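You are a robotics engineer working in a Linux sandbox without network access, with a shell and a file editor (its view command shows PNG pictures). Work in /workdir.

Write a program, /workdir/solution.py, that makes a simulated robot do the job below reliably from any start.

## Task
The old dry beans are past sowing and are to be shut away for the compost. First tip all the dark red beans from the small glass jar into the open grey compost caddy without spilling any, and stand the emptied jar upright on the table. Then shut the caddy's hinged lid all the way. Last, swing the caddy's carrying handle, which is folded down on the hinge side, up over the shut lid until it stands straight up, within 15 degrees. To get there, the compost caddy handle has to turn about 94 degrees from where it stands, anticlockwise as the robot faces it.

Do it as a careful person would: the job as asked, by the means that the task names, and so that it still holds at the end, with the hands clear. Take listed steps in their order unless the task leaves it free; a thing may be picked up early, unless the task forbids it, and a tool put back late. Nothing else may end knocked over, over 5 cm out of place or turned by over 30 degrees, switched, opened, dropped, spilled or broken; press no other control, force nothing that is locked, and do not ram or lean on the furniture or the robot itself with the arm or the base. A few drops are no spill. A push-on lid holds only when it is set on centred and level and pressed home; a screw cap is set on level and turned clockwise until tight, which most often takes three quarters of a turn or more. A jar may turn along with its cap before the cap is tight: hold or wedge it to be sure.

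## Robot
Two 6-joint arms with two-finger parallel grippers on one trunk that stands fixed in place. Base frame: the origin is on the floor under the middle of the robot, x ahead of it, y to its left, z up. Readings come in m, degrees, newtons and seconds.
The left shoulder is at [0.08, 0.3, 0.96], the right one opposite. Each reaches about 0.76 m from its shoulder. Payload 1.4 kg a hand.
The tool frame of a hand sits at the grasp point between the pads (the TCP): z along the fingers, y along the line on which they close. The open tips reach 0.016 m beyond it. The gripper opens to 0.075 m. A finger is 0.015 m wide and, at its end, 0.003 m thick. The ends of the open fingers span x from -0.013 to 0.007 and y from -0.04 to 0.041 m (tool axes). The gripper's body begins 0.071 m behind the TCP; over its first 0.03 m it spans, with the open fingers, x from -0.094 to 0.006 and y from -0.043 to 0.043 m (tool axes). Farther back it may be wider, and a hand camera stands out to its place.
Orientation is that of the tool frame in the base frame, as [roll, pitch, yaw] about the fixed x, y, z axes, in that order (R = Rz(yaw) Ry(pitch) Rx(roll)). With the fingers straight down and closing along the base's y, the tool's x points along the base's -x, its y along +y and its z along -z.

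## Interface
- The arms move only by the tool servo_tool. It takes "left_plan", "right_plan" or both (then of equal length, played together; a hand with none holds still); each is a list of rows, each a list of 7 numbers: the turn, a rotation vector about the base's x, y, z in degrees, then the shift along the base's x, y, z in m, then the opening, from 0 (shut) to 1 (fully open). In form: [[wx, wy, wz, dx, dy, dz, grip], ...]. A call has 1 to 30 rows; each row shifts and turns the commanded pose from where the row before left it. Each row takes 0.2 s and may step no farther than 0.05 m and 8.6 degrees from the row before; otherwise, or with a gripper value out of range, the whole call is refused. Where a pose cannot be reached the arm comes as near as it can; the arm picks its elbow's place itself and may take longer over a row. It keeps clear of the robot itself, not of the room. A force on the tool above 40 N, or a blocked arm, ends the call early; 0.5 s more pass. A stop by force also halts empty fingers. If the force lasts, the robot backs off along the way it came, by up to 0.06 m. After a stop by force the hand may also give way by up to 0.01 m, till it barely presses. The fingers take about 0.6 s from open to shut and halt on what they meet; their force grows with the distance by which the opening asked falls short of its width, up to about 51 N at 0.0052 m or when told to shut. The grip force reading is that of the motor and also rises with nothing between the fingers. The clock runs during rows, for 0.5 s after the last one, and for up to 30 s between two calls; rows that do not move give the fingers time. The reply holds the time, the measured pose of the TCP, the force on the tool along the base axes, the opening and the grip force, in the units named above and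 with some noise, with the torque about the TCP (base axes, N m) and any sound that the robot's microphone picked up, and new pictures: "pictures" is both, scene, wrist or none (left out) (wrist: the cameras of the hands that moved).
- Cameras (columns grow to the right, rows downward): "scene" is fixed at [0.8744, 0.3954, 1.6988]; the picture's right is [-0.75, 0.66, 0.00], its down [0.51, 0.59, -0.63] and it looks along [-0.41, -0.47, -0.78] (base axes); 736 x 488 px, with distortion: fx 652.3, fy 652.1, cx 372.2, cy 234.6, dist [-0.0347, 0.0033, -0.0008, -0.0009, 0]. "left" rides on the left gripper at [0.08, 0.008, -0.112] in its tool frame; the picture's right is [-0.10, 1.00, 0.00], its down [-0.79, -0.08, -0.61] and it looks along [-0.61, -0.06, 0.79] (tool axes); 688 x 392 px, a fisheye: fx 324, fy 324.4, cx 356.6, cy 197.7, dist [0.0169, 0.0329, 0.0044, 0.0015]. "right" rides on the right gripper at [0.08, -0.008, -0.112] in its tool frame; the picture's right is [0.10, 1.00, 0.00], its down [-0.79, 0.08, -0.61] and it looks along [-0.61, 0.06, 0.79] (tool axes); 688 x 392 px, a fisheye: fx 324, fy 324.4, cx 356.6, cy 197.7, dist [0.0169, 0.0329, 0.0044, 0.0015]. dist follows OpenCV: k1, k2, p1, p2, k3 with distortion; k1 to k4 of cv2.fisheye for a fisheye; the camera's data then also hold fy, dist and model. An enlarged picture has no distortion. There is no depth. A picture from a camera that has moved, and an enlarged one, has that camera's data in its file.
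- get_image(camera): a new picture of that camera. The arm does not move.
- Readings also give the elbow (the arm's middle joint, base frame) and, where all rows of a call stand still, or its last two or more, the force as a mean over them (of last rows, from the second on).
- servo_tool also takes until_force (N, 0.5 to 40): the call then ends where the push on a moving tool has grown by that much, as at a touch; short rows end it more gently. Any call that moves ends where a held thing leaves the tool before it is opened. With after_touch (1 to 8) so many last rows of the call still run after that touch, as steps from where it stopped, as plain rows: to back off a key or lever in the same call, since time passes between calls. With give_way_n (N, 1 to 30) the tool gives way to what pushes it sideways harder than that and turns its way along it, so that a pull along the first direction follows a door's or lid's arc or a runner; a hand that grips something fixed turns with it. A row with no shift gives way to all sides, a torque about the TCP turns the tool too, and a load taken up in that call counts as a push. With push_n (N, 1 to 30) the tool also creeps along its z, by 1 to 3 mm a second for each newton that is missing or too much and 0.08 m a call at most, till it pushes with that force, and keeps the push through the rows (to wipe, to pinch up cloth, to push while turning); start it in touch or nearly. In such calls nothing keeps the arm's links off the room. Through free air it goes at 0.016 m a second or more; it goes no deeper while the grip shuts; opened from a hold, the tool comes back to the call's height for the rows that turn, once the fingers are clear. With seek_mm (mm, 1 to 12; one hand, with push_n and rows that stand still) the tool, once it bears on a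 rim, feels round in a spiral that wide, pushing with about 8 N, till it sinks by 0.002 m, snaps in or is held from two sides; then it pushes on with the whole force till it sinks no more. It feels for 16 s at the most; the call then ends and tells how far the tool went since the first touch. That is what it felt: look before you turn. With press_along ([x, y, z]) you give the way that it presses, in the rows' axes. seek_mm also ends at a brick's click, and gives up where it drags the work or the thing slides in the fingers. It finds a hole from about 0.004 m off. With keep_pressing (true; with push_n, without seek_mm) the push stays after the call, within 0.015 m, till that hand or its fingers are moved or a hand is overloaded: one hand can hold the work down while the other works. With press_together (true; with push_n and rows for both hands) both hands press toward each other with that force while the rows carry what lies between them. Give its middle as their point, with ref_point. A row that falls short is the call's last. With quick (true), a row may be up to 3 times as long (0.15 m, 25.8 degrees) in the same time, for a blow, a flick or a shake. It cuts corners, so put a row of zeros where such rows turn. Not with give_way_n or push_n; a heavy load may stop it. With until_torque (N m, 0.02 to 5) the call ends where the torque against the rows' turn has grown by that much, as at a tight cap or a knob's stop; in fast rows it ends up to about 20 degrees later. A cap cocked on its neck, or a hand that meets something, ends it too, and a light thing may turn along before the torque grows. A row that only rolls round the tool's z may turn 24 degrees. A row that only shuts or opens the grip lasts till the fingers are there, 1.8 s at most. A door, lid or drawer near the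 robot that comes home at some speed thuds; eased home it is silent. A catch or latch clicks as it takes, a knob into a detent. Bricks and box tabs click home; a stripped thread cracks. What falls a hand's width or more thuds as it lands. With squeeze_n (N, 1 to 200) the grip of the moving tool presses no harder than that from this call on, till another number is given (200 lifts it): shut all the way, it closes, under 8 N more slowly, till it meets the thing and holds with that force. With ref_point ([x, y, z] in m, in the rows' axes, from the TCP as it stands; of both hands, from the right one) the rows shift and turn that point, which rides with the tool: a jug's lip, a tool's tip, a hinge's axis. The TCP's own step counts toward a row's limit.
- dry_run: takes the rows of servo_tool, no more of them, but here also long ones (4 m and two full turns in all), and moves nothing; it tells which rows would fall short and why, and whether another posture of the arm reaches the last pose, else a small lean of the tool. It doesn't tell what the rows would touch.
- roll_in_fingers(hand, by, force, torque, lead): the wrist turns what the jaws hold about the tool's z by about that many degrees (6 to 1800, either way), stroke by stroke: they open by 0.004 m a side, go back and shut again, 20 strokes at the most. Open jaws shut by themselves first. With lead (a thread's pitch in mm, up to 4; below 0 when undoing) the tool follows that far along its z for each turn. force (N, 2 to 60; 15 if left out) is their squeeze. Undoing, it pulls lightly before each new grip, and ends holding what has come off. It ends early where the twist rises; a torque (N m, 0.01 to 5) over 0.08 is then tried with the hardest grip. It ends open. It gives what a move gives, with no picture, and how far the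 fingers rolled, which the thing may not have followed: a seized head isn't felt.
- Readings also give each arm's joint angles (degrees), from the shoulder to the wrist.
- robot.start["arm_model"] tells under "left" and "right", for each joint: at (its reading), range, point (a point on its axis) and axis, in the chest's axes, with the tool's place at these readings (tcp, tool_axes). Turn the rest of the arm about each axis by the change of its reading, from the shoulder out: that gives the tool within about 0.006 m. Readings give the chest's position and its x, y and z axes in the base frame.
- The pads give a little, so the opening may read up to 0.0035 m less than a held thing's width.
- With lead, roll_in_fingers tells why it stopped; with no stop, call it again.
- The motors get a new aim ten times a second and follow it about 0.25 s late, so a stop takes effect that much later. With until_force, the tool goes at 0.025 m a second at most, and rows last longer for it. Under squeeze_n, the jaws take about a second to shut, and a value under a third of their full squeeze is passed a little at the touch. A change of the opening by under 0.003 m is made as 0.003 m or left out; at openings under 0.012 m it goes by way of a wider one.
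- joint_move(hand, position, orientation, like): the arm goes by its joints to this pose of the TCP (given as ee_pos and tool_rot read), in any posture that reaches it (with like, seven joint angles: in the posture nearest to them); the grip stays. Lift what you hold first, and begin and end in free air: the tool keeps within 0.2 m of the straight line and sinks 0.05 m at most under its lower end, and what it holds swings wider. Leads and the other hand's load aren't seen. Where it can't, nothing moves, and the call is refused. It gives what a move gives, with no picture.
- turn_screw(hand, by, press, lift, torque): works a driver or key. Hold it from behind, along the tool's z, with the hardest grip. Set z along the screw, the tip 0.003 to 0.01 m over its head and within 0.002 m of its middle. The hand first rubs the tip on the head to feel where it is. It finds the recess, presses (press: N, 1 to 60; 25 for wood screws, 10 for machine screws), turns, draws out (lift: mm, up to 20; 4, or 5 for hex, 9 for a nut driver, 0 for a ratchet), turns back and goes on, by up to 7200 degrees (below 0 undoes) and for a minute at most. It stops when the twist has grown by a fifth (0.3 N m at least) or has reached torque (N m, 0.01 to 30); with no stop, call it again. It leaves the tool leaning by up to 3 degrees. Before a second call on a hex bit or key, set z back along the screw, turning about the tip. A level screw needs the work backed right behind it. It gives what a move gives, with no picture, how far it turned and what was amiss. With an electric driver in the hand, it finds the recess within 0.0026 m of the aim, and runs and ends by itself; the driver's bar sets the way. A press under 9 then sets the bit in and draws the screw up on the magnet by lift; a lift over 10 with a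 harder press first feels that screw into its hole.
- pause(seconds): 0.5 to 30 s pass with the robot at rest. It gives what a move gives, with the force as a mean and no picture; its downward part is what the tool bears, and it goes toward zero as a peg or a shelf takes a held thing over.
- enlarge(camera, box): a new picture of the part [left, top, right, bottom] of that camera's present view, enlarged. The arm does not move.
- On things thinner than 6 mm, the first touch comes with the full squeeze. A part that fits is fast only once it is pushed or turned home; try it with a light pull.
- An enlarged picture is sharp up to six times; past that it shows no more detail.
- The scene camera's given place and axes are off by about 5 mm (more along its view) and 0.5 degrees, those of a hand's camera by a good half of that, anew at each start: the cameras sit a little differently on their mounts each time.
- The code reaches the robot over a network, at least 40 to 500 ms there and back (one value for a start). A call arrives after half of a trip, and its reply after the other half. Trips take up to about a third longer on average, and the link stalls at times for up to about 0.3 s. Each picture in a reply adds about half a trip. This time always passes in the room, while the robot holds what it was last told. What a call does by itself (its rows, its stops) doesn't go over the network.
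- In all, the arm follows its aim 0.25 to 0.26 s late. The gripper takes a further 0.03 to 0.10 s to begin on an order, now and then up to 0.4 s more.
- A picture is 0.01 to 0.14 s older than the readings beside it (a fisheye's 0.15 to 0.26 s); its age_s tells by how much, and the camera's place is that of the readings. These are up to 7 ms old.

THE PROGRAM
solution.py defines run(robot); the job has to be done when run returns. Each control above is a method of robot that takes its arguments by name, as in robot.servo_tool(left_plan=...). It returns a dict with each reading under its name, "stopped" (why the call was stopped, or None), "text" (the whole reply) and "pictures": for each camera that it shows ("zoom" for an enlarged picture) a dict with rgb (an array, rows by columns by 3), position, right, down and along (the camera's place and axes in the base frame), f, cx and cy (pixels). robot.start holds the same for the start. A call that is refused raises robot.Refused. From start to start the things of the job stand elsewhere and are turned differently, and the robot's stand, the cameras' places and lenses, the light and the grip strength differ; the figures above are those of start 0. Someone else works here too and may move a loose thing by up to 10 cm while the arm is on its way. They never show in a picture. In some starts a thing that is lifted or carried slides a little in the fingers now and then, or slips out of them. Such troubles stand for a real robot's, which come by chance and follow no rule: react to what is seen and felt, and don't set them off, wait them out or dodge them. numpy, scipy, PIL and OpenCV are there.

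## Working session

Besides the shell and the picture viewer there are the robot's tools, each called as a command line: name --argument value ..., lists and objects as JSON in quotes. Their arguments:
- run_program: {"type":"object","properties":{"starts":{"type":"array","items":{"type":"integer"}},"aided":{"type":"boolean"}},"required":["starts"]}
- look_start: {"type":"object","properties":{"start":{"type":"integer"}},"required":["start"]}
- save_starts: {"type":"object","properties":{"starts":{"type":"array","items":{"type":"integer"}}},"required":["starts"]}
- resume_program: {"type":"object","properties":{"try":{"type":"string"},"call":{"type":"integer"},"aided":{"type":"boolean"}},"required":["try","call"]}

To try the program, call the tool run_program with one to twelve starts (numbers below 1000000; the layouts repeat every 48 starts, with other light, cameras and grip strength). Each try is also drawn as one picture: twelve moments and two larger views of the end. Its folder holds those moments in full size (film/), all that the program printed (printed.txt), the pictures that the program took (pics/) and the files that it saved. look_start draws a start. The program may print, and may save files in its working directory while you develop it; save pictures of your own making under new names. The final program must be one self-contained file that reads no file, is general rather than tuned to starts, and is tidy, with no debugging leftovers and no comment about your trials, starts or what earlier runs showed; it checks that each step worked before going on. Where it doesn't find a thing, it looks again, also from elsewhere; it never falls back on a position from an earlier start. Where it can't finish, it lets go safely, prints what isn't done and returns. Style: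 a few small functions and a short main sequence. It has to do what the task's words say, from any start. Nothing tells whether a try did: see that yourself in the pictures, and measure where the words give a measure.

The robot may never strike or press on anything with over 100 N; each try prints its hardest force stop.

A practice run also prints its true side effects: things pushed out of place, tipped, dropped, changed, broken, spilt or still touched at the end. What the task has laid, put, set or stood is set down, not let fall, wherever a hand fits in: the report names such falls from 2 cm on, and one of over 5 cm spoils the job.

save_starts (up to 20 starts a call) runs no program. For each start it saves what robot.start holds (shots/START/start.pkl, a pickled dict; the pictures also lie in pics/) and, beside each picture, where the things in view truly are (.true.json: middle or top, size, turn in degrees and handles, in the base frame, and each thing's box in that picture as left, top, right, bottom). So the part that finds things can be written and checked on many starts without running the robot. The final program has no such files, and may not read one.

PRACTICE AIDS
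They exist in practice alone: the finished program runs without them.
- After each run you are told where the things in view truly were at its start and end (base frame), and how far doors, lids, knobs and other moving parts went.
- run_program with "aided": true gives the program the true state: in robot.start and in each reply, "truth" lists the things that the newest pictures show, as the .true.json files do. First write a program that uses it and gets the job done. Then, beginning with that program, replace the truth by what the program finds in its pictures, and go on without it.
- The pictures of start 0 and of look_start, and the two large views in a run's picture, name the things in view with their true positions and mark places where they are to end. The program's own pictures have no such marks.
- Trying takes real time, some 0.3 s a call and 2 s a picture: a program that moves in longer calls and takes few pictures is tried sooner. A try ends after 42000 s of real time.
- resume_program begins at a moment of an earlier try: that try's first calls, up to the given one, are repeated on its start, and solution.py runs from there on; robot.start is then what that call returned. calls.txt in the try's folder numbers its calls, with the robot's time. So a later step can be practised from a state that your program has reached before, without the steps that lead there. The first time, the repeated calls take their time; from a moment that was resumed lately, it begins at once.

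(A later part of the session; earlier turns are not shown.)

```bash
cd /workdir/dev; cat src/a_base.py
```

```text
"""Tip the beans into the compost caddy, shut its lid and stand its handle up."""
from contextlib import suppress
from functools import partial
from itertools import product

import cv2
import numpy as np
from scipy.spatial.transform import Rotation

X, Y, UP = np.eye(3)
rad = np.radians
RNG = np.random.default_rng(0)

# The things of the job (m). The caddy's frame stands on the table, with x toward the lid's hinge.
TABLE = 0.74
JAR_R, JAR_H = 0.033, 0.085
RIM, HINGE, PIVOT = 0.188, (0.095, 0, 0.189), (0, 0, 0.16)
HANDLE_R, HANDLE_W, HANDLE_BEND, STRAP = 0.127, 0.115, 0.015, (0.0075, 0.0027)
LID_OPEN, HANDLE_DOWN, SWING_TO = rad([108, -94, 4])
FULL_JAR, EMPTY_JAR = 2.2, 1.2
POUR_FROM, POUR_TO, POUR_BEST = rad([66, 122, 140])

# The arms. A posture is (base yaw, shoulder, elbow, wrist pitch, wrist yaw, roll).
BASE = {"left": np.array([0.06, 0.3, 0.96]), "right": np.array([0.06, -0.3, 0.96])}
PARK = {"left": rad([45, -60, 130, 25, 0, 0]), "right": rad([-45, -60, 130, 25, 0, 0])}
LOOKOUTS = rad([[0, 80, 70, 0, 0], [5, 80, 85, 0, 0]])
OFFSET, UPPER, FORE, LINK, CRANK = 0.02, 0.264, 0.2522, 0.074, rad(13.76)
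TCP = np.array([0.044, 0, 0.1663])
LOW, HIGH = rad([-140, -88, 31, -88, -88, -118]), rad([140, 118, 165, 88, 88, 118])
REACH, FOLD = 0.5095, rad(178)
STIFFNESS = np.array([80, 80, 80, 10, 10, 10])
OPEN, WIDE, FORK = 0.075, 0.038, 0.028
PAD = np.array([[-30, 0, -25], [-13, 0, 16], [7, 0, 16], [5, 0, -25]]) / 1e3
CAMERA, GAZE = np.array([0.08, 0, -0.112]), np.array([-0.42, 0, 0.9075])


class Hitch(Exception):
    """A step didn't work, and may be tried again; the message says what was seen or felt."""
    weight = 1.0


class Bump(Hitch):
    """The arm has run into something, which is not to be risked often."""
    weight = 2.0


class Slip(Hitch):
    """The jar has left the fingers, and only has to be taken again."""
    weight = 0.4


# ---------------------------------------------------------------- poses (4 x 4, any number at once)

def dot(a, b):
    return (a * b).sum(-1)


def unit(v):
    return v / (np.linalg.norm(v, axis=-1, keepdims=True) + 1e-12)


def frame(position=(0, 0, 0), axes=np.eye(3)):
    """The pose at a position, with these axes as its columns."""
    position, axes = np.asarray(position, float), np.asarray(axes, float)
    pose = np.zeros(np.broadcast_shapes(position.shape[:-1], axes.shape[:-2]) + (4, 4))
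    pose[..., :3, :3], pose[..., :3, 3], pose[..., 3, 3] = axes, position, 1
    return pose


def shift(x=0, y=0, z=0):
    return frame(np.stack(np.broadcast_arrays(x, y, z), -1))


def turn(axis, angle):
    angle = np.asarray(angle, float)[..., None, None]
    k = np.cross(np.eye(3), axis)
    return frame(axes=np.eye(3) + np.sin(angle) * k + (1 - np.cos(angle)) * (k @ k))


def inverse(pose):
    axes = np.swapaxes(pose[..., :3, :3], -1, -2)
    return frame(-(axes @ pose[..., :3, 3:])[..., 0], axes)


def place(pose, points):
    return points @ np.swapaxes(pose[..., :3, :3], -1, -2) + pose[..., None, :3, 3]


def apart(a, b):
    return np.linalg.norm((a - b)[..., :3, 3], axis=-1)


def row(a, b):
    """The turn (degrees) and shift that lead from pose a to pose b."""
    return np.r_[Rotation.from_matrix(b[:3, :3] @ a[:3, :3].T).as_rotvec(degrees=True), (b - a)[:3, 3]]


def resample(path, at):
    return np.stack([np.interp(at, np.arange(len(path)), column) for column in np.transpose(path)], -1)


LEVEL = frame(axes=np.array([-UP, Y, X]).T)


def search(cost, low, high, chains=4, rounds=40, seeds=400, brood=32):
    """The cheapest point of a box and its cost, by an evolution strategy; cost rates many points at once."""
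    low, span, n = np.array(low, float), np.subtract(high, low), len(low)

    def rate(points):
        return cost(low + span * points.reshape(-1, n)).reshape(points.shape[:-1])

    pool = RNG.random((chains, seeds, n))
    pool[0, 0] = 0.5
    mean = pool[np.arange(chains), rate(pool).argmin(1)]
    spread = np.tile(0.01 * np.eye(n), (chains, 1, 1))
    for _ in range(rounds):
        steps = RNG.normal(size=(chains, brood, n)) @ np.linalg.cholesky(spread).swapaxes(1, 2)
        trial = np.clip(mean[:, None] + steps, 0, 1)
        trial[:, 0] = mean
        elite = np.take_along_axis(trial, rate(trial).argsort(1)[:, :brood // 4, None], 1)
        moves = elite - mean[:, None]
        spread = 0.75 * spread + moves.swapaxes(1, 2) @ moves / brood + 1e-9 * np.eye(n)
        mean = elite.mean(1)
    costs = rate(mean)
    return low + span * mean[costs.argmin()], costs.min()


# ---------------------------------------------------------------- the arm's model

def chain(hand, q):
    """The frames of upper arm, forearm, wrist and tool in posture q."""
    upper = frame(BASE[hand]) @ turn(UP, q[..., 0]) @ shift(OFFSET) @ turn(Y, q[..., 1])
    fore = upper @ shift(z=UPPER) @ turn(Y, q[..., 2] - CRANK)
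    wrist = fore @ shift(z=FORE) @ turn(Y, q[..., 3] + CRANK) @ shift(z=LINK)
    return upper, fore, wrist, wrist @ turn(X, -q[..., 4]) @ turn(UP, q[..., 5]) @ frame(TCP)


def tool_at(hand, q):
    return chain(hand, q)[-1]


def solve(hand, pose):
    """The posture for a tool pose, and how much reach is left there."""
    x, z = pose[..., :3, 0], pose[..., :3, 2]
    wrist = pose[..., :3, 3] - pose[..., :3, :3] @ TCP - BASE[hand]
    out = unit(wrist * [1, 1, 0])
    pitch = np.arctan2(-z[..., 2], dot(z, out)) + np.pi / 2
    under = np.cos(pitch)[..., None] * out - np.sin(pitch)[..., None] * UP
    r, h = dot(wrist, out) - OFFSET - LINK * np.sin(pitch), wrist[..., 2] - LINK * np.cos(pitch)
    span = np.clip(np.hypot(r, h), 0.05, REACH)
    bend = np.arccos((span**2 - UPPER**2 - FORE**2) / (2 * UPPER * FORE))
    lean = np.arctan2(r, h) - np.arctan2(FORE * np.sin(bend), UPPER + FORE * np.cos(bend))
    q = [np.arctan2(wrist[..., 1], wrist[..., 0]), lean, bend + CRANK, pitch - lean - bend - CRANK,
         np.arcsin(np.clip(dot(z, np.cross(UP, out)), -1, 1)), np.arctan2(dot(x, np.cross(z, under)), dot(x, under))]
    return np.stack(q, -1), REACH - np.hypot(r, h)


def posture(hand, pose):
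    return solve(hand, pose)[0]


def levers(hand, q):
    """How far the tool moves for each radian of each joint."""
    at = tool_at(hand, q[..., None, :] + 1e-4 * np.eye(7, 6))[..., :3, 3]
    return (at[..., :6, :] - at[..., 6:, :]) / 1e-4


def give(hand, q):
    """How far the soft joints let the tool sink for each newton on it."""
    return (levers(hand, q)[..., 2] ** 2 / STIFFNESS).sum(-1)


def steer(hand, q, way):
    """The least change of posture that shifts the tool that way."""
    ways = levers(hand, q)
    return ways @ np.linalg.solve(ways.T @ ways + 0.004 * np.eye(3), way)


def joint_room(q):
    """How far the arm is from a joint's end, from folding onto itself and from having its wrist over its base."""
    lean = np.cumsum(q[..., 1:4], -1) - [0, CRANK, 0]
    out = OFFSET + np.sin(lean) @ [UPPER, FORE, LINK]
    return np.min([(q - LOW).min(-1), (HIGH - q).min(-1), FOLD - q[..., 2] - q[..., 3], 4 * (out - 0.055)], 0)


# Balls (x, y, z, radius) that fill each part in its own frame.
FINGER = np.array([[0, 1, 10, 5], [-8, 2, 4, 5], [1, 3, -4, 6], [-14, 4, -8, 7], [-2, 6, -18, 8], [-22, 7, -22, 9],
                   [-6, 10, -36, 12], [-34, 11, -38, 13], [-10, 15, -58, 18], [-44, 15, -58, 18],
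                   [-78, 16, -64, 18]]) / 1e3
PALM = np.array([[x, y, -83, 17] for x in (-8, -44, -80) for y in (-32, 0, 32)]
                + [[-44, 0, z, 33] for z in (-112, -145, -178)] + [[x, 0, -128, 14] for x in (5, 30, 55)]
                + [[-82, 0, -110, 20], [88, 0, -123, 19]]) / 1e3
WRIST = np.array([[-64, 0, 0, 42], [-10, 0, -72, 48], [-50, 0, -60, 36]]) / 1e3
FOREARM = np.array([[0, 0, 0, 48], [-25, 0, 50, 42], [-22, 0, 100, 38], [-15, 0, 150, 38], [-8, 0, 200, 38]]) / 1e3
UPPERARM = np.array([[0, 0, z, 42] for z in (150, 210)]) / 1e3
TIPS = 16


def hand_balls(width, jar=None):
    """The balls of the hand, the fingertips' first, and of a jar held at that pose in the tool frame."""
    fingers = np.stack([(FINGER + [0, width / 2, 0, 0]) * [1, side, 1, 1] for side in (1, -1)], 1).reshape(-1, 4)
    held = [] if jar is None else [np.c_[place(jar, np.outer([0.015, 0.07], UP)), [0.036, 0.036]]]
    return np.vstack([fingers, PALM, *held])


def arm_balls(hand, q, shape):
    parts = [UPPERARM, FOREARM, WRIST, shape][::-1]
    centres = [place(pose, part[:, :3]) for pose, part in zip(chain(hand, q)[::-1], parts)]
    return np.concatenate(centres, -2).astype(np.float32), np.vstack(parts)[:, 3].astype(np.float32)


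# ---------------------------------------------------------------- the room's model

def slab(pose, half, corner=0.0):
    """A solid: a box about a pose, its upright edges rounded."""
    return inverse(pose).astype(np.float32), np.float32(half), np.float32(corner)


def distance(points, solid):
    """How far the points lie outside a solid; below zero inside it."""
    to_local, half, corner = solid
    d = np.abs(place(to_local, points)) - half
    a, b, up = d[..., 0] + corner, d[..., 1] + corner, d[..., 2]
    flat = np.hypot(np.maximum(a, 0), np.maximum(b, 0)) + np.minimum(np.maximum(a, b), 0) - corner
    return np.hypot(np.maximum(flat, 0), np.maximum(up, 0)) + np.minimum(np.maximum(flat, up), 0)


def displaced(solids, by):
    return [(to_local @ inverse(by), half, corner) for to_local, half, corner in solids]


def standing(x, y, yaw=0):
    return shift(x, y, TABLE) @ turn(UP, yaw)


def lid_frame(caddy, angle):
    return caddy @ frame(HINGE) @ turn(Y, angle)


def handle_frame(caddy, angle):
    return caddy @ frame(PIVOT) @ turn(Y, -angle)


def strap(u):
    """A frame on the handle's strap, u along it from the middle, in the handle's frame; z points inward."""
    straight, sign = HANDLE_W - HANDLE_BEND, np.sign(u)
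    bend = np.clip((np.abs(u) - straight) / HANDLE_BEND, 0, np.pi / 2)
    rest = np.maximum(np.abs(u) - straight - HANDLE_BEND * np.pi / 2, 0)
    return (shift(0, np.clip(u, -straight, straight), HANDLE_R - HANDLE_BEND) @ turn(X, -sign * bend)
            @ shift(0, sign * rest, HANDLE_BEND) @ turn(X, np.pi))


def body_solids(caddy):
    return [slab(caddy @ shift(z=RIM / 2), (0.095, 0.108, RIM / 2), 0.032)]


def lid_solids(caddy, angle, thick=0.014):
    return [slab(lid_frame(caddy, angle) @ shift(-0.098, 0, 0.013 - thick / 2), (0.098, 0.108, thick / 2), 0.032)]


def handle_solids(caddy, angle):
    half = STRAP[0], HANDLE_W + STRAP[1], HANDLE_R / 2 + STRAP[1]
    return [slab(handle_frame(caddy, angle) @ shift(z=HANDLE_R / 2), half)]


def jar_solids(jar):
    return [slab(jar @ shift(z=JAR_H / 2), (JAR_R, JAR_R, JAR_H / 2), JAR_R)]


def table_top(height=TABLE):
    return slab(shift(z=height - 0.5), (3, 3, 0.5))


TRUNK = [slab(shift(0.02, 0, 0.84), (0.135, 0.44, 0.065)), slab(shift(z=1.4), (0.06, 0.06, 0.5), 0.06)]
# The part of the table that is kept for tall things: the watering can on the left, the potted plants behind it.
PLANTS = [slab(shift(0.18, 0.72, 0.5), (0.3, 0.3, 0.445), 0.05),
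          slab(turn(UP, rad(45)) @ shift(1.09, 0.1, 0.5), (0.3, 0.4, 0.56), 0.07)]
```

```bash
cd /workdir/dev; cat src/b_vision.py
```

```text
from a_base import *


# ---------------------------------------------------------------- seeing

class View:
    """A picture, with its camera and the maps that the models are matched against."""

    def __init__(self, picture, blockers):
        self.picture, self.blockers = picture, blockers
        self.eye = np.array(picture["position"], float)
        self.axes = np.array([picture["right"], picture["down"], picture["along"]], float)
        rgb = cv2.GaussianBlur(picture["rgb"].astype(np.float32), (0, 0), 1.0)
        r, g, b = cv2.split(rgb)
        tint = np.log((rgb + 10) / (g[..., None] + 10))
        more_red, _, more_blue = cv2.split(tint - np.median(tint, (0, 1)))
        crimson = np.min([more_red + more_blue, 2 * (more_red - more_blue), 0.5 + more_blue], 0)
        self.red = np.clip(crimson / 0.12 - 1, 0, 1)
        warmth = np.log((np.maximum(r, g) + 10) / (b + 10))
        self.grey = np.clip((0.19 - warmth + np.percentile(warmth, 10)) / 0.08, 0, 1)
        self.light = np.log(rgb.mean(2) + 15)
        self.edges = self.edge_distances(np.dstack([self.light, 2 * np.log((r + 15) / (b + 15))]))

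    @staticmethod
    def edge_distances(layers):
        """For eight directions, how far each pixel is from an edge that runs that way."""
        dx, dy = cv2.Sobel(layers, -1, 1, 0), cv2.Sobel(layers, -1, 0, 1)
        best = np.hypot(dx, dy).argmax(2)[..., None]
        dx, dy = (np.take_along_axis(d, best, 2)[..., 0] * 1000 for d in (dx, dy))
        strong = max(180.0, 3.0 * float(np.median(np.hypot(dx, dy))))
        edge = cv2.Canny(dx.astype(np.int16), dy.astype(np.int16), strong / 2, strong, L2gradient=True) > 0
        way = np.arctan2(dx, -dy)
        along = [edge & (np.abs(np.sin(way - k * np.pi / 8)) < 0.33) for k in range(8)]
        return np.stack([cv2.distanceTransform((~a).astype(np.uint8), cv2.DIST_L2, 5) for a in along], -1)

    def project(self, points):
        """The columns and rows at which points of the room show."""
        p = self.picture
        x, y, z = np.moveaxis((points - self.eye) @ self.axes.T, -1, 0)
        r = np.hypot(x, y) + 1e-9
        if p.get("model") == "fisheye":
            angle = np.arctan2(r, z)
            scale = angle * np.polyval([*p["dist"][::-1], 1], np.minimum(angle, 1.3) ** 2) / r
        else:
            z = np.maximum(z, 1e-3)
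            scale = np.polyval([*p.get("dist", [0, 0])[1::-1], 1], np.minimum(r / z, 1) ** 2) / z
        return p["cx"] + p["f"] * x * scale, p["cy"] + p.get("fy", p["f"]) * y * scale

    def pick(self, layer, pixels, *more, outside=0.0):
        """A map's values at these pixels."""
        u, v = (np.rint(c).astype(int) for c in pixels)
        rows, columns = layer.shape[:2]
        inside = (u >= 0) & (u < columns) & (v >= 0) & (v < rows)
        return np.where(inside, layer[(v.clip(0, rows - 1), u.clip(0, columns - 1), *more)], outside)

    def pixels_per_metre(self, point):
        return self.picture["f"] / np.linalg.norm(point - self.eye)

    def shows(self, points, solids=()):
        """Which points lie in the picture, and behind neither the robot nor the solids."""
        way = unit(self.eye - points)
        seen = self.pick(self.light, self.project(points)) > 0
        reach = np.linalg.norm(self.eye - points, axis=-1, keepdims=True)
        for centres, radii in self.blockers:
            offsets = centres - points[:, None]
            along = np.clip(dot(offsets, way[:, None]), 0, reach)
            beside = np.linalg.norm(offsets - along[..., None] * way[:, None], axis=-1) > radii
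            seen &= (beside | (np.linalg.norm(centres - self.eye, axis=-1) < 0.04)).all(1)
        ray = points[:, None] + np.minimum(np.arange(0.008, 0.35, 0.008), reach)[..., None] * way[:, None]
        for solid in solids:
            seen &= distance(ray, solid).min(1) > 0
        return seen

    def misses(self, starts, ends):
        """How many pixels each dash lies from an edge of the picture that runs its way."""
        (u, v), (u2, v2) = self.project(starts), self.project(ends)
        way = np.rint(np.arctan2(v2 - v, u2 - u) * 8 / np.pi).astype(int) % 8
        return self.pick(self.edges, (u, v), way, outside=99)

    def match(self, poses, dashes, tolerance):
        """For each pose, the share of a model's dashes that lie on edges of the picture."""
        off = self.misses(place(poses, dashes[:, 0]), place(poses, dashes[:, 1]))
        scale = tolerance * self.pixels_per_metre(poses[..., :3, 3].reshape(-1, 3).mean(0))
        return (1 / (1 + (off / scale) ** 2)).sum(-1) / max(len(dashes), 20)

    def mean(self, layer, poses, points, outside=0.0):
        return self.pick(layer, self.project(place(poses, points)), outside=outside).mean(-1)


def eye_in(view, pose):
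    """The camera's place in the frame of a thing."""
    return place(inverse(pose), view.eye[None])[0]


def ring(half_x, half_y, corner, z):
    """A closed, level, rounded rectangle."""
    angles = np.concatenate([np.linspace(k, k + 1, 7) for k in range(4)]) * np.pi / 2
    signs = np.repeat([[1, 1], [-1, 1], [-1, -1], [1, -1]], 7, 0)
    flat = signs * [half_x - corner, half_y - corner] + corner * np.c_[np.cos(angles), np.sin(angles)]
    return np.c_[np.vstack([flat, flat[:1]]), np.full(29, z)]


def circle(radius, z):
    return ring(radius, radius, radius, z)


def contour(eye, *rings):
    """The outline, seen from the eye, of the convex body that the rings span."""
    cloud = np.vstack(rings)
    ahead = unit(cloud.mean(0) - eye)
    side = unit(np.cross(ahead, UP))
    flat = (cloud - eye) @ np.array([side, np.cross(ahead, side)]).T / dot(cloud - eye, ahead)[:, None]
    corners = cv2.convexHull(flat.astype(np.float32), returnPoints=False)[:, 0]
    return cloud[np.r_[corners, corners[0]]]


def dashed(lines, spacing):
    """Evenly spaced short dashes, each a pair of points, along some lines."""
    dashes = []
    for line in lines:
        run = np.r_[0, np.cumsum(np.linalg.norm(np.diff(line, axis=0), axis=1))]
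        at = np.arange(spacing / 3, run[-1] - 0.002, spacing)[:, None] + [0, 0.002]
        dashes.append(np.stack([np.interp(at, run, c) for c in line.T], -1))
    return np.vstack(dashes)


def fit(view, pose, dashes_at, slack, swivel, bonus=lambda poses: 0):
    """The pose near a guess at which a model matches best, and its score.

    The model may shift by slack and turn by swivel (each along its x, y, z); the second pass is a finer one.
    """
    for share, tolerance, chains in ((1, 0.004, 6), (0.4, 0.0015, 3)):
        dashes = dashes_at(pose)
        if len(dashes) < 8:
            return pose, 0.0
        middle = frame(dashes[:, 0].mean(0))

        def moved(v):
            return pose @ middle @ frame(v[..., :3], Rotation.from_rotvec(v[..., 3:]).as_matrix()) @ inverse(middle)

        def cost(v):
            poses = moved(v)
            return 0.02 * ((v / (box + 1e-9)) ** 2).sum(-1) - view.match(poses, dashes, tolerance) - bonus(poses)

        box = share * np.r_[slack, swivel]
        v, price = search(cost, -box, box, chains=chains, rounds=22)
        pose = moved(v)
    return pose, -price


def handle_lines(eye, angle):
    """Both edges of the handle's strap, seen from the eye, in the caddy's frame."""
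    at = handle_frame(frame(), angle) @ strap(np.linspace(-0.225, 0.225, 91))
    across = unit(np.cross(at[:, :3, 1], eye - at[:, :3, 3]))
    half = np.hypot(STRAP[0] * dot(across, at[:, :3, 0]), STRAP[1] * dot(across, at[:, :3, 2]))[:, None]
    return [at[:, :3, 3] + half * across, at[:, :3, 3] - half * across]


def rings(*sections):
    """Level sections of the caddy, each given as half its depth, its corners' radius and its height."""
    return [ring(half, half + 0.013, corner, z) for half, corner, z in sections]


TUB = rings((0.075, 0.028, 0.002), (0.0885, 0.03, 0.178))
BAND = rings((0.095, 0.038, 0.178), (0.095, 0.038, RIM))
MOUTH = rings((0.086, 0.028, RIM))
COVER = np.vstack(rings((0.091, 0.032, -0.0005), (0.095, 0.036, 0.004), (0.095, 0.036, 0.008),
                        (0.0935, 0.034, 0.011), (0.09, 0.031, 0.0125)))


def lid_outline(eye, angle):
    return contour(eye, place(lid_frame(frame(), angle) @ shift(-0.095), COVER))


def caddy_dashes(view, caddy, lid, handle, spacing=0.012, hidden_by=()):
    """The edges of the caddy that show in this view, in its own frame; the handle's if its angle is given."""
    eye = eye_in(view, caddy)
    lines = [contour(eye, *TUB), lid_outline(eye, lid), *BAND, *MOUTH]
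    dashes = dashed(lines if handle is None else lines + handle_lines(eye, handle), spacing)
    inner = [slab(caddy @ shift(z=0.09), (0.07, 0.083, 0.09), 0.026),
             slab(caddy @ shift(z=0.14), (0.08, 0.093, 0.04), 0.028),
             slab(caddy @ shift(z=0.182), (0.092, 0.105, 0.005), 0.036),
             slab(lid_frame(caddy, lid) @ shift(-0.095, 0, 0.006), (0.09, 0.103, 0.006), 0.034)]
    return dashes[view.shows(place(caddy, dashes[:, 0]), [*inner, *hidden_by])]


CORE = np.vstack([ring(0.06, 0.07, 0.03, z)[:28:3] for z in (0.03, 0.08, 0.13, 0.18)])


def grey_enough(view, poses):
    """Up to 1, as far as the picture is grey where the caddy would be; the table's planks have edges like its own."""
    return np.minimum(view.mean(view.grey, poses, CORE, outside=0.5) / 0.7, 1)


def fit_caddy(view, caddy, lid, handle):
    pose, score = fit(view, caddy, lambda pose: caddy_dashes(view, pose, lid, handle), [0.02, 0.02, 0], [0, 0, 0.15])
    return pose, score * grey_enough(view, pose)


def fit_near_caddy(view, caddy, lid, handle, slack, hidden_by=()):
    """The caddy's pose in a hand camera's view, and its score; the hand's own errors make it seem to lean."""
    core = CORE[view.shows(place(caddy, CORE), hidden_by)]

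    def greyness(poses):
        return 0.3 * view.mean(view.grey, poses, core, outside=0.8) if len(core) else 0.25

    return fit(view, caddy, lambda pose: caddy_dashes(view, pose, lid, handle, 0.005, hidden_by),
               [slack] * 3, [2.5 * slack] * 3, greyness)


def spot_caddy(view, lid, handle, middle, reach):
    """The likeliest pose of the caddy within a reach (x, y, degrees of yaw) of the middle one, and its score."""
    x, y = (c.ravel() for c in np.meshgrid(*(np.arange(-half, half, 0.012) for half in reach[:2])))
    found, blockers, view.blockers = [], view.blockers, ()
    for yaw in rad(np.arange(-reach[2], reach[2], 10)):
        turned = middle @ turn(UP, yaw)
        poses = shift(x, y) @ turned
        scores = view.match(poses, caddy_dashes(view, turned, lid, handle, 0.025), 0.006) * grey_enough(view, poses)
        found.append((scores.max(), poses[scores.argmax()]))
    view.blockers = blockers
    found.sort(key=lambda one: -one[0])
    return max((fit_caddy(view, pose, lid, handle) for _, pose in found[:6]), key=lambda one: one[1])


BEANS = np.vstack([circle(0.02, z)[:28:3] for z in (0.015, 0.03)])


def jar_dashes(view, jar, solids=()):
    """The edges of the jar that show in this view, in its own frame."""
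    outline = contour(eye_in(view, jar), circle(JAR_R, 0.002), circle(JAR_R, JAR_H))
    dashes = dashed([outline, circle(0.031, JAR_H)], 0.004)
    return dashes[view.shows(place(jar, dashes[:, 0]), solids)]


def fit_jar(view, jar, solids, slack, swivel):
    """The pose of the jar near a guess, and its score; the red of its beans has to lie inside its outline."""
    beans, wall = BEANS[view.shows(place(jar, BEANS), solids)], jar_dashes(view, jar)[:, 0]
    wall = wall[wall[:, 2] < 0.03]

    def redness(poses):
        inside, outside = (view.mean(view.red, poses, points) if len(points) else 0 for points in (beans, wall))
        return 0.4 * (inside - outside)

    return fit(view, jar, lambda pose: jar_dashes(view, pose, solids), slack, swivel, redness)


def spot_jar(view, solids):
    """The pose of the jar, found by its patch of dark red anywhere within reach; None if there is no such patch."""
    poses = standing(*(c.ravel() for c in np.meshgrid(np.arange(0.15, 0.9, 0.008), np.arange(-0.9, 0.9, 0.008))))
    in_reach = np.min([apart(poses, standing(*base[:2])) for base in BASE.values()], 0) < 0.82
    poses = poses[in_reach & (np.min([distance(poses[:, :3, 3] + 0.04 * UP, solid) for solid in solids], 0) > 0.01)]
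    patch = view.mean(view.red, poses, BEANS) - view.mean(view.red, poses, circle(0.06, 0.02)[::2])
    patch *= view.mean(view.light, poses, BEANS) < np.median(view.light) - 0.1
    pose, score = fit_jar(view, poses[patch.argmax()], solids, [0.03, 0.03, 0], [0, 0, 0])
    return pose if patch.max() > 0.4 and score > 0.45 else None


def bean_area(view, jar):
    """How much of the jar's inside is bean red, in square metres."""
    inside = np.zeros(view.red.shape, np.uint8)
    outline = place(jar, contour(eye_in(view, jar), circle(0.03, 0), circle(0.03, 0.03)))
    cv2.fillConvexPoly(inside, np.stack(view.project(outline), -1).astype(np.int32), 1)
    blobs = cv2.morphologyEx(inside * (view.red > 0.5), cv2.MORPH_OPEN, np.ones((5, 5)))
    return blobs.sum() / view.pixels_per_metre(jar[:3, 3]) ** 2


def raised_lid_dashes(view, caddy):
    outline = dashed([lid_outline(eye_in(view, caddy), LID_OPEN)], 0.006)
    return outline[(outline[:, 0, 2] > RIM + 0.03) & view.shows(place(caddy, outline[:, 0]))]


def lid_evidence(view, caddy):
    """How much of the raised lid's outline shows about where this pose has it, less how much is lacking there."""
    dashes, near = raised_lid_dashes(view, caddy), frame(list(product(np.linspace(-0.006, 0.006, 5), repeat=3)))
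    return view.match(near @ caddy, dashes, 0.003).max() * max(len(dashes), 20) - 0.45 * len(dashes)


def hinged_rightly(view, caddy):
    """The open caddy's pose, turned round if its lid shows on the other side; its body is the same both ways."""
    turned = caddy @ turn(UP, np.pi)
    return turned if lid_evidence(view, turned) > max(lid_evidence(view, caddy), 0) else caddy


def lid_is_down(view, caddy):
    """Whether the caddy matches better with its lid down, and no outline of the raised lid shows."""
    (_, down), (pose, raised) = (fit_caddy(view, caddy, lid, HANDLE_DOWN) for lid in (0, LID_OPEN))
    return down > max(raised, 0.3) and view.match(pose, raised_lid_dashes(view, pose), 0.002) < 0.23


def handle_angle(view, caddy):
    """The angle at which a grey strap shows with both its edges; if it shows at none, it is folded down at the back."""
    eye, shut = eye_in(view, caddy), body_solids(caddy) + lid_solids(caddy, 0)
    near, scale = caddy @ shift(y=np.array([-0.003, 0, 0.003])), 0.003 * view.pixels_per_metre(caddy[:3, 3])

    def evidence(angle):
        edges = place(near[:, None], np.array(handle_lines(eye, angle)))
        off = view.misses(edges[:, :, :-1], edges[:, :, 1:]).max(1) / scale
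        seen = view.shows(edges[1, 0, :-1], shut) & view.shows(edges[1, 1, :-1], shut)
        grey = view.pick(view.grey, view.project(edges[:, :, :-1].mean(1)))
        return (grey / (1 + off**2))[:, seen].sum(1).max() / max(seen.sum(), 30)

    angle = max(np.r_[HANDLE_DOWN, rad(np.r_[-30:31:1.5, 88:98:1.5])], key=evidence)
    return angle if evidence(angle) > 0.4 else HANDLE_DOWN
```

```bash
cd /workdir/dev; cat src/c_plan.py; cat wrap.py; cat ed.py; cat stub.py
```

```text
from a_base import *


# ---------------------------------------------------------------- planning

def short(value, wanted, scale):
    """A cost that is about 1 at the wanted value, fades above it and climbs below it."""
    return 2 * np.logaddexp(0, (wanted - value) / scale) ** 2


def gaps(hand, q, shape, solids, touched=()):
    """The arm's distance from each solid; the fingertips don't count for the touched ones."""
    centres, radii = arm_balls(hand, q, shape)
    firsts = [0] * len(solids) + [TIPS] * len(touched)
    return np.stack([(distance(centres[..., first:, :], solid) - radii[first:]).min(-1)
                     for solid, first in zip([*solids, *touched], firsts)], -1)


def strain(hand, poses, shape, solids, touched=(), clear=0.02):
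    """The cost of taking the tool through poses (plans x steps): joint ends, reach, jumps and near misses.

    A nearly straight elbow costs too, as the joints' friction then reads as a great force on the tool.
    """
    q, slack = solve(hand, poses)
    cost = short(joint_room(q), rad(0.5), rad(1)) + short(slack, 0, 0.002) + 0.2 * short(slack, 0.012, 0.006)
    cost += short(gaps(hand, q, shape, solids, touched), clear, 0.008).sum(-1)
    jumps = np.abs(np.diff(q, axis=-2)).max((-1, -2), initial=0)
    return (cost.max(-1) + cost.mean(-1)) / 2 + short(-jumps, -rad(50), rad(8))


def tilt_of(jar):
    return np.arccos(np.clip(jar[..., 2, 2], -1, 1))


def plan_route(hand, start, goal, shape, solids, jar=None):
    """Postures that lead round the solids and high over the table, a held jar never tilting far."""
    t, ends = np.linspace(0, 1, 28)[:, None], np.array([start, goal])
    bulge = 4 * t * (1 - t)

    def path(v):
        return start + (goal - start) * t + bulge * (v[..., None, :6] * (1 - t) + v[..., None, 6:] * t)

    def overtilt(q):
        if jar is None:
            return np.zeros(q.shape[:-1])
        allowed = np.maximum(np.linspace(*tilt_of(tool_at(hand, ends) @ jar), len(t)), rad(48))
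        return np.maximum(tilt_of(tool_at(hand, q) @ jar) - allowed, 0)

    def cost(v):
        q = path(v)
        gap = gaps(hand, q, shape, [table_top(), *solids])
        steps = short(gap[..., 1:], 0.03, 0.012).sum(-1) + short(gap[..., 0], 0.1 * np.sqrt(bulge[:, 0]), 0.015)
        steps += 40 * np.maximum(-joint_room(q), 0) + 0.3 * short(q[..., 2], rad(45), rad(6))
        steps += 1000 * np.maximum(0.008 - gap, 0).sum(-1)
        return (steps + (overtilt(q) / rad(4)) ** 2).mean(-1) + 0.5 * (v**2).sum(-1)

    at_start, at_goal = gaps(hand, ends, shape, solids)
    needed = np.minimum(at_start - 0.005, np.clip(at_goal - 0.005, -0.004, 0.015))
    room = min(joint_room(ends).min(), 0) - rad(3)
    for chains in (1, 4, 8):
        q = path(search(cost, [-1.2] * 12, [1.2] * 12, chains=chains, rounds=30, seeds=30)[0])
        if (gaps(hand, q, shape, solids) > needed).all() and overtilt(q).max() < rad(8) and joint_room(q).min() > room:
            return q
    raise Hitch("there is no clear way for the arm")


def backed(pose, back):
    """The tool pose drawn back from a grip on the jar, on a line that slopes up a little."""
    level = unit(pose[..., :3, 2] * [1, 1, 0])
    return frame(np.asarray(back)[..., None] * (0.2 * UP - level)) @ pose


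def side_grip(yaw, pitch, height, depth):
    """The tool's pose in the jar's frame."""
    return turn(UP, yaw) @ shift(depth, 0, height) @ turn(Y, pitch) @ LEVEL


def plan_grasp(hand, jar, caddy, solids):
    """A grip from the side, and its cost. A far caddy calls for a flatter one, which reaches farther in the pour."""
    far = np.interp(apart(caddy, standing(*BASE[hand][:2])), [0.62, 0.67], [0, 1])
    best = [rad(24 - 5 * far), 0.062 + 0.01 * far, -0.003 * far]

    def cost(v):
        poses = backed((jar @ side_grip(*v.T))[:, None], np.array([0.1, 0.05, 0]))
        q = posture(hand, poses[:, -1])
        low = short(gaps(hand, q, hand_balls(OPEN), [table_top(jar[2, 3])])[:, 0], 0.011, 0.002)
        odd = (((v[:, 1:] - best) / [rad(6), 0.01, 0.006]) ** 2).sum(-1) + q[:, 4] ** 2
        return strain(hand, poses, hand_balls(OPEN), solids) + low + odd

    v, cost = search(cost, [-2.5, rad(14), 0.05, -0.028], [2.5, rad(35), 0.078, 0.004], chains=2)
    return side_grip(*v), cost


def plan_rest(hand, jar, held, solids):
    """The nearest pose to this one at which the hand, holding the jar so, has room to stand it and draw back."""
    def pose(v):
        return shift(v[..., 0], v[..., 1]) @ jar @ turn(UP, v[..., 2])

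    def cost(v):
        tool = (pose(v) @ inverse(held))[:, None]
        return (strain(hand, tool, hand_balls(OPEN, held), solids) + np.abs(v) @ [400, 400, 30]
                + strain(hand, backed(tool, [0.09]), hand_balls(OPEN), solids))

    return pose(search(cost, [-0.12, -0.12, -0.8], [0.12, 0.12, 0.8], chains=2, rounds=25)[0])


def jar_tipped(lip, heading, tilt, side):
    """The jar's pose when it tips that way over a lip, which lies at the angle side round its rim."""
    return frame(lip) @ turn(UP, heading) @ turn(Y, tilt) @ shift(-JAR_R, 0, -JAR_H) @ turn(UP, -side)


def landing_room(caddy, lip, heading, tilt):
    """How far inside the caddy's opening the beans fall, slow and fast ones from both edges of the stream."""
    spout = (turn(UP, heading) @ turn(Y, tilt))[..., None, :3, :3]
    edge, fast = np.array([[-1, 0], [1, 0], [-1, 1], [1, 1]]).T[..., None]
    sideways, speed = edge * spout[..., 1], fast * np.interp(tilt, rad([70, 112]), [0.2, 0.55])[..., None, None]
    start, velocity = lip[..., None, :] + 0.018 * sideways, speed * spout[..., 2] + 0.1 * sideways
    drop = np.maximum(start[..., 2] - TABLE - RIM, 0)
    time = (velocity[..., 2] + np.sqrt(velocity[..., 2] ** 2 + 2 * 9.8 * drop)) / 9.8
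    return -distance(start + velocity * time[..., None], slab(caddy, (0.085, 0.098, 9), 0.025)).max(-1)


def spout(hand, caddy, knots):
    """The lip, heading, tilt and side for knots of a pour.

    A knot is the lip's place over the rim's middle (3), the hand's bearing, the side of the jar that the
    beans leave by, which is to lie between the fingers, and the tilt.
    """
    out = caddy[:3, 3] - BASE[hand]
    heading = np.arctan2(out[1], out[0]) + knots[..., 3] + knots[..., 4]
    return caddy[:3, 3] + RIM * UP + knots[..., :3], heading, knots[..., 5], knots[..., 4]


def pour_cost(hand, caddy, jar, solids, a, b, count=4):
    """The cost of pouring from knot a to knot b, with the jar held at that pose in the tool frame."""
    knots = np.linspace(a, b, count, axis=-2)
    lip, heading, tilt, side = spout(hand, caddy, knots)
    spill = short(landing_room(caddy, lip, heading, tilt), np.interp(tilt, rad([68, 90]), [-0.01, 0.034]), 0.008)
    fingers = side / np.interp(tilt, rad([80, 105]), rad([110, 56]))
    spill += fingers**6 + (fingers / 1.15) ** 16 + 4 * knots[..., 2]
    swing = ((a - b) ** 2) @ [10, 10, 3, 0.3, 0.3, 0]
    poses = jar_tipped(lip, heading, tilt, side) @ inverse(jar)
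    return strain(hand, poses, hand_balls(2 * JAR_R, jar), solids, clear=0.032) + spill.mean(-1) + swing


def knots_up_to(last, leg):
    """Five knots that end at about the given one, worked out backward from it; leg(a, b) is the cost between two."""
    knots = np.tile(last, (5, 1))
    knots[:, 5] = np.r_[POUR_FROM, rad([85, 98, 112]), last[5]]

    def refine(k, neighbours, reach):
        box = reach * np.array([0.07, 0.07, 0.13, 1, 0.8, 0])
        knots[k], _ = search(lambda v: sum(leg(v, knots[n]) for n in neighbours), knots[k] - box, knots[k] + box,
                             chains=2, rounds=20, seeds=150)

    for k in (3, 2, 1, 0):
        knots[k, :5] = knots[k + 1, :5]
        refine(k, [k + 1], 1)
    for k in (1, 2, 3, 4, 2, 1, 0):
        refine(k, [n for n in (k - 1, k + 1) if 0 <= n < 5], 0.6)
    return knots


def plan_pour(hand, caddy, jar, solids, least_tilt):
    """The jar's poses for a pour, and their cost. The steepest is the hardest to reach, so it is found first."""
    leg, plans = partial(pour_cost, hand, caddy, jar, solids), []

    def shallow(knots):
        return ((POUR_BEST - knots[..., 5]) / rad(16)) ** 2

    for sign in (1, -1) * 4:
        if len(plans) > 1 and min(price for price, _ in plans) < 1.5:
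            break
        ends = np.sort(sign * np.array([[0.3, 0], [2, 1.05]]), axis=0)
        last, _ = search(lambda v: leg(v, v, 1) + shallow(v), [-0.07, -0.07, 0.03, *ends[0], least_tilt],
                         [0.07, 0.07, 0.2, *ends[1], POUR_BEST], chains=6, rounds=50)
        knots = knots_up_to(last, leg)
        plans.append((leg(knots[:-1], knots[1:]).max() + shallow(last), knots))
    price, knots = min(plans, key=lambda plan: plan[0])
    return jar_tipped(*spout(hand, caddy, resample(knots, np.linspace(0, 4, 17)))), price


def fingertips_on(hand, lid, along, across, yaw, pitch, roll):
    """The tool's pose with its fingertips on the outside of the lid; yaw counts from the arm's outward line."""
    tip = (lid @ shift(-along, across, 0.015))[..., :3, 3]
    out = tip - BASE[hand]
    heading = np.arctan2(out[..., 1], out[..., 0]) + yaw
    return frame(tip) @ turn(UP, heading) @ turn(Y, pitch) @ LEVEL @ turn(UP, roll) @ shift(z=-0.012)


def plan_nudge(hand, caddy, solids):
    """Tool poses that push the lid from behind until it sinks by its own weight, and their cost."""
    def poses(v, count):
        share = np.linspace(0, 1, count)
        angles = np.interp(share, [0, 1], [LID_OPEN + rad(15), rad(45)])
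        first, last = v[..., None, :5], v[..., None, 5:]
        touch = np.moveaxis(first + (last - first) * share[:, None], -1, 0)
        return fingertips_on(hand, lid_frame(caddy, angles), *touch), angles

    def cost(v):
        path, angles = poses(v, 7)
        aside = 200 * ((v[:, [0, 5]] - 0.14) ** 2).sum(-1) + 100 * (v[:, [1, 6]] ** 2).sum(-1)
        swing = 0.2 * ((v[:, 2:5] - v[:, 7:]) ** 2).sum(-1)
        return strain(hand, path, hand_balls(0), solids, lid_solids(caddy, angles, 0.06)) + aside + swing

    v, price = search(cost, [0.1, -0.07, -1.6, -0.3, -2] * 2, [0.16, 0.07, 1.6, 1.5, 2] * 2, chains=3)
    return poses(v, 12)[0], price


def plan_press(hand, caddy, solids):
    """The tool's pose in which the arm presses on the lid's catch most stiffly, and its cost."""
    def pose(v):
        return fingertips_on(hand, lid_frame(caddy, 0), *v.T)

    def cost(v):
        path = shift(z=np.array([0.04, 0])) @ pose(v)[:, None]
        soft = 8 * give(hand, posture(hand, path[:, 1])) / v[:, 0] ** 2
        return strain(hand, path, hand_balls(0), solids, lid_solids(caddy, 0)) + soft + 400 * v[:, 1] ** 2

    v, price = search(cost, [0.11, -0.04, -1.5, 0.4, -2], [0.157, 0.04, 1.5, 1.7, 2], chains=2, rounds=30)
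    return pose(v), price


def plan_look(hand, near, target, span, solids):
    """A posture close to the near one in which the hand's camera looks down on the target from a span away."""
    def cost(v):
        pose = tool_at(hand, near + v)
        way = place(inverse(pose), target[None])[:, 0] - CAMERA
        askew = 30 * (1 - unit(way) @ GAZE) + 100 * (np.linalg.norm(way, axis=-1) - span) ** 2
        low = short(place(pose, CAMERA[None])[:, 0, 2] - target[2], 0.16, 0.04)
        cramped = strain(hand, pose[:, None], hand_balls(OPEN), solids + [table_top()], clear=0.035)
        return cramped + askew + low + (v**2).sum(-1)

    return near + search(cost, [-0.9] * 6, [0.9] * 6, chains=2, rounds=25)[0]


def fork_fit(forks):
    """For tool poses in the handle's frame: how far the pushing finger reaches past the strap, and the strap's play."""
    outline, sides = resample(PAD, np.linspace(0, 3, 19)), np.array([1, -1])[:, None, None]
    across = np.sign(forks[..., 0, 1])[..., None, None, None] * Y * FORK / 2
    pads = place(forks[..., None, :, :], outline + sides * across)
    outside = distance(pads, slab(turn(Y, np.pi / 2), (HANDLE_R, HANDLE_W, 9), HANDLE_BEND))
    play = (sides * pads)[..., 0] - STRAP[0] + 2 * np.maximum(np.abs(outside) - 0.003, 0)
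    return np.minimum(outside.max(-1), -outside.min(-1))[..., 0], play.min(-1).sum(-1)


def plan_swing(hand, caddy, angle, solids):
    """Tool poses (caddy's frame) with the strap between the fingers from that angle to upright, and their cost."""
    def forks(v, count):
        share = np.linspace(0, 1, count)
        u, flip, depth, twist0, twist1, lean0, lean1 = v.T[..., None]
        return (shift(z=-0.015 * share**2) @ strap(u) @ turn(Y, twist0 + (twist1 - twist0) * share)
                @ turn(X, lean0 + (lean1 - lean0) * share) @ turn(UP, np.copysign(np.pi / 2, flip)) @ shift(z=depth))

    def cost(v):
        angles, back = np.linspace(angle, SWING_TO, 7), shift(z=np.array([-0.07, -0.02, 0]))
        path, (overlap, play) = handle_frame(caddy, angles) @ forks(v, 7), fork_fit(forks(v, 7))
        palm = gaps(hand, posture(hand, path), PALM, body_solids(caddy) + handle_solids(caddy, angles))
        price = strain(hand, path, hand_balls(FORK), solids, clear=0.012)
        price += short(overlap.min(-1), 0.01, 0.003) + short(play.min(-1), 0.002, 0.004)
        price += short(palm[:, 0, 0], 0.035, 0.012) + short(palm[..., 1], 0.012, 0.008).mean(-1)
        for end in (0, -1):
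            price += strain(hand, path[:, end, None] @ back, hand_balls(WIDE), solids, clear=0.012) / 2
        return price + ((v[:, 2] - 0.012) / 0.012) ** 2 + 0.6 * (v[:, 3:5] ** 4).sum(-1) + 0.3 * (v[:, 3:] ** 2).sum(-1)

    v, price = search(cost, [-0.135, -1, 0, -1.3, -1.3, -1, -1], [0.135, 1, 0.03, 1.3, 1.3, 1, 1], chains=6, rounds=36)
    return handle_frame(frame(), np.linspace(angle, SWING_TO, 16)) @ forks(v, 16), price
"""Logging harness round main.py (development only)."""
import sys,pickle,time,traceback,functools,numpy as np
sys.path.insert(0,'/workdir/dev')
import main as M
OUT=sys.stdout
M.print=lambda *a:(print(' '.join(map(str,a))[:110]),log('PRINT',*a))
np.set_printoptions(precision=3,suppress=True,linewidth=200)
LOG=open('log.txt','w'); REC=[]; S={}; CALLS=[]; LIMIT=330
class Enough(BaseException): pass
def log(*a): print('%5.1f'%S.get('t',0),*a,file=LOG,flush=True)
def truth(name):
    return S.get('truth',{}).get(name)
class Spy:
    def __init__(s,r): s.r=r; s.start=r.start; s.Refused=r.Refused; s.note(r.start,'start'); s.n=0
    def note(s,o,what):
        S['t']=o.get('time_s',S.get('t',0))
        for t in o.get('truth') or []: S.setdefault('truth',{})[t['name']]=t
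        ex=[l for l in o['text'].split('\n') if l and not l.startswith(('time_s','left_','right_','chest')) and 'allow a turn' not in l and 'stops so far' not in l] if what in('servo_tool','joint_move') else []
        if ex: log('   !',S.get('n'),[e[:230] for e in ex if 'picture' not in e and 'truth' not in e])
    def __getattr__(s,k):
        def f(**kw):
            o=getattr(s.r,k)(**kw); s.n+=1; S['n']=s.n; s.note(o,k); CALLS.append(dict(n=s.n,kind=k,step=S.get('step'),kw=kw,o={a:b for a,b in o.items() if a not in('pictures','arm_model')},truth=dict(S.get('truth',{}))))
            if s.n>=LIMIT: raise Enough()
            return o
        return f
def hook(owner,name,after):
    f=getattr(owner,name)
    @functools.wraps(f)
    def g(*a,**k):
        t=time.time(); o=f(*a,**k); after(o,time.time()-t,*a,**k); return o
    setattr(owner,name,g)
def tj():
    t=truth('jar of bean seeds'); return None if t is None else np.array(t['centre'])
def tc():
    c,l=truth('compost caddy'),truth('compost caddy lid')
    if c is None: return None
    d=np.array(l['pivot'][:2])-c['centre'][:2]; return M.standing(*c['centre'][:2],np.arctan2(d[1],d[0]))
def mm(v): return (np.asarray(v)*1000).round().astype(int)
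def ej(p): return mm(p[:3,3]+.043*p[:3,2]-tj()) if tj() is not None and p is not None else None
def ec(p):
    if tc() is None or p is None: return None
    r=M.row(tc(),p); return np.r_[mm(r[3:]),round(r[2])]
def now(n): t=truth(n); return t and t['now']
def on_view(v,dt,scene,camera='scene',picture=None):
    a=[a for a in scene.arms if a.hand==camera]; c=scene.carrier
    REC.append(dict(n=S.get('n',0),step=S.get('step'),camera=camera,picture=v.picture,blockers=v.blockers,correction=0,truth=dict(S.get('truth',{})),caddy=scene.caddy,jar=scene.jar,lid=scene.lid,handle=scene.handle,pose=a[0].pose if a else None,held=c and c.pose@c.jar,fits=[]))
    if c: log('   held jar err',ej(c.pose@c.jar),'tilt %.0f'%np.degrees(M.tilt_of(c.pose@c.jar)),(truth('jar of bean seeds') or {}).get('tilt'),'w',c.width)
def install():
    sw=M.Arm.follow
    def fo(a,path,pace=1.0):
        if len(path)==15 and S.get('step')=='raise_handle': S['scene'].view(a.hand)
        sw(a,path,pace)
    M.Arm.follow=fo
    hook(M.Scene,'__init__',lambda o,dt,s,r:S.update(scene=s))
    hook(M.Scene,'view',on_view)
    hook(M.Scene,'update',lambda o,dt,s,v,th:log('update',S.get('n'),sorted(th),'missing',sorted(o),'caddy',ec(s.caddy),'jar',None if s.carrier else ej(s.jar),'scores',[round(float(f[2]),2) for f in REC[-1]['fits']]))
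    hook(M,'fit',lambda o,dt,v,p,*a,**k:REC[-1]['fits'].append((p,o[0],o[1])))
    hook(M,'sight_jar',lambda o,dt,s,v,g,sl:log('empty_jar' if s.emptied else 'sight_jar',S['n'],'moved',mm((o-g)[:3,3]),'err',ej(o),'inhand',mm(M.place(M.inverse(REC[-1]['pose']),(o[:3,3]+[0,0,.06])[None])[0]),'%.2f'%REC[-1]['fits'][-1][2]))
    hook(M,'sight_caddy',lambda o,dt,s,a,v,c,sl:log('sight_caddy',S['n'],'turn',M.row(c,o)[:3].round(),'%.2f'%REC[-1]['fits'][-1][2]))
    hook(M,'lined_up',lambda o,dt,c,se,p:log('   lined_up',mm((o-c)[:3,3]),'err',ec(o)))
    def hj(o,dt,a,v):
        h=M.inverse(a.jar); log('held: pitch %.0f h %.0f d %.0f'%(np.degrees(-np.arcsin(h[2,2])),h[2,3]*1e3,h[0,3]*1e3),'%.2f'%(REC[-1]['fits'] or [[0,0,0]])[-1][2])
    hook(M,'sight_held_jar',hj)
    hook(M,'handle_angle',lambda o,dt,*a:log('handle %.1f'%np.degrees(o),'-','true',now('compost caddy handle'),'lid',now('compost caddy lid')))
    hook(M,'bean_area',lambda o,dt,*a:log('bean_area %.0f mm2'%(o*1e6)))
    for n in ('plan_grasp','plan_nudge','plan_press','plan_swing'): hook(M,n,lambda o,dt,h,*a,n=n:log(n,h,'%.1f'%o[1]))
    hook(M,'plan_rest',lambda o,dt,h,j,*a:log('plan_rest',mm(M.row(j,o)[3:5]),'%.0f'%M.row(j,o)[2]))
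    def pp(o,dt,h,c,j,so,t):
        u=o[0][:,2,:3]; log('plan_pour %.1f'%o[1],'to %.0f'%np.degrees(M.tilt_of(o[0][-1])),'side',np.degrees(np.arctan2(-u[:,1],-u[:,0]))[::4].round(),'gap',mm(M.gaps(h,M.posture(h,o[0]@M.inverse(j)),M.hand_balls(.066,j),so).min()))
    hook(M,'plan_pour',pp)
    hook(M,'plan_route',lambda o,dt,h,a,b,sh,so,j=None:log('route',h,'gap',mm(M.gaps(h,o,sh,so).min()),'table',mm(M.gaps(h,o,sh,[M.table_top()]).min()),'%.1fs'%dt))
    f=M.Arm.settle
    def settle(a,*x,**k):
        n=S['n']; e=mm((a.pose-M.tool_at(a.hand,a.goal))[:3,3]); f(a,*x,**k); log('   settle',e,'->',mm((a.pose-M.tool_at(a.hand,a.goal))[:3,3]),S['n']-n,np.degrees(a.trim+np.zeros(6)).round(1))
    M.Arm.settle=settle
    hook(M.Arm,'grip',lambda o,dt,a,w,**k:log('grip',a.hand,w,'->',a.width))
    for n in ('clear_view','empty_jar','nudge_lid','press_lid','raise_handle','withdraw','set_down','let_go'):
        def mk(f,n=n):
            @functools.wraps(f)
            def g(*a,**k):
                log('==',n,'call',S.get('n',0))
                if n not in('set_down','let_go'): S['step']=n
                try: return f(*a,**k)
                except M.Hitch as e: log('HITCH',n,e); raise
            return g
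        setattr(M,n,mk(getattr(M,n)))
    skip=open('/workdir/dev/skip.txt').read().split()
    exec(open('/workdir/dev/tweak.py').read(),globals())
    M.STEPS[:]=[(getattr(M,f.__name__),w) for f,w in M.STEPS if f.__name__ not in skip]
def run(robot):
    install(); t=time.time()
    try: M.run(Spy(robot))
    except Enough: print('CUT')
    except Exception: log(traceback.format_exc()); print('CRASH',traceback.format_exc()[-300:])
    log('end real %.0f'%(time.time()-t)); pickle.dump(REC,open('rec.pkl','wb')); pickle.dump(CALLS,open('calls.pkl','wb'))
A,B,C,D=('/workdir/dev/src/%s.py'%n for n in ('a_base','b_vision','c_plan','d_motion'))
W='/workdir/dev/wrap.py'
def sub(f,a,b):
    s=open(f).read(); assert s.count(a)==1,(f,s.count(a),a); open(f,'w').write(s.replace(a,b))
def cut(f,a,b,new):
    s=open(f).read(); i=s.index(a); j=s.index(b,i+1) if b else len(s); open(f,'w').write(s[:i]+new+s[j:])
import sys; sys.path.insert(0,'/workdir/dev')
from wrap import run
```

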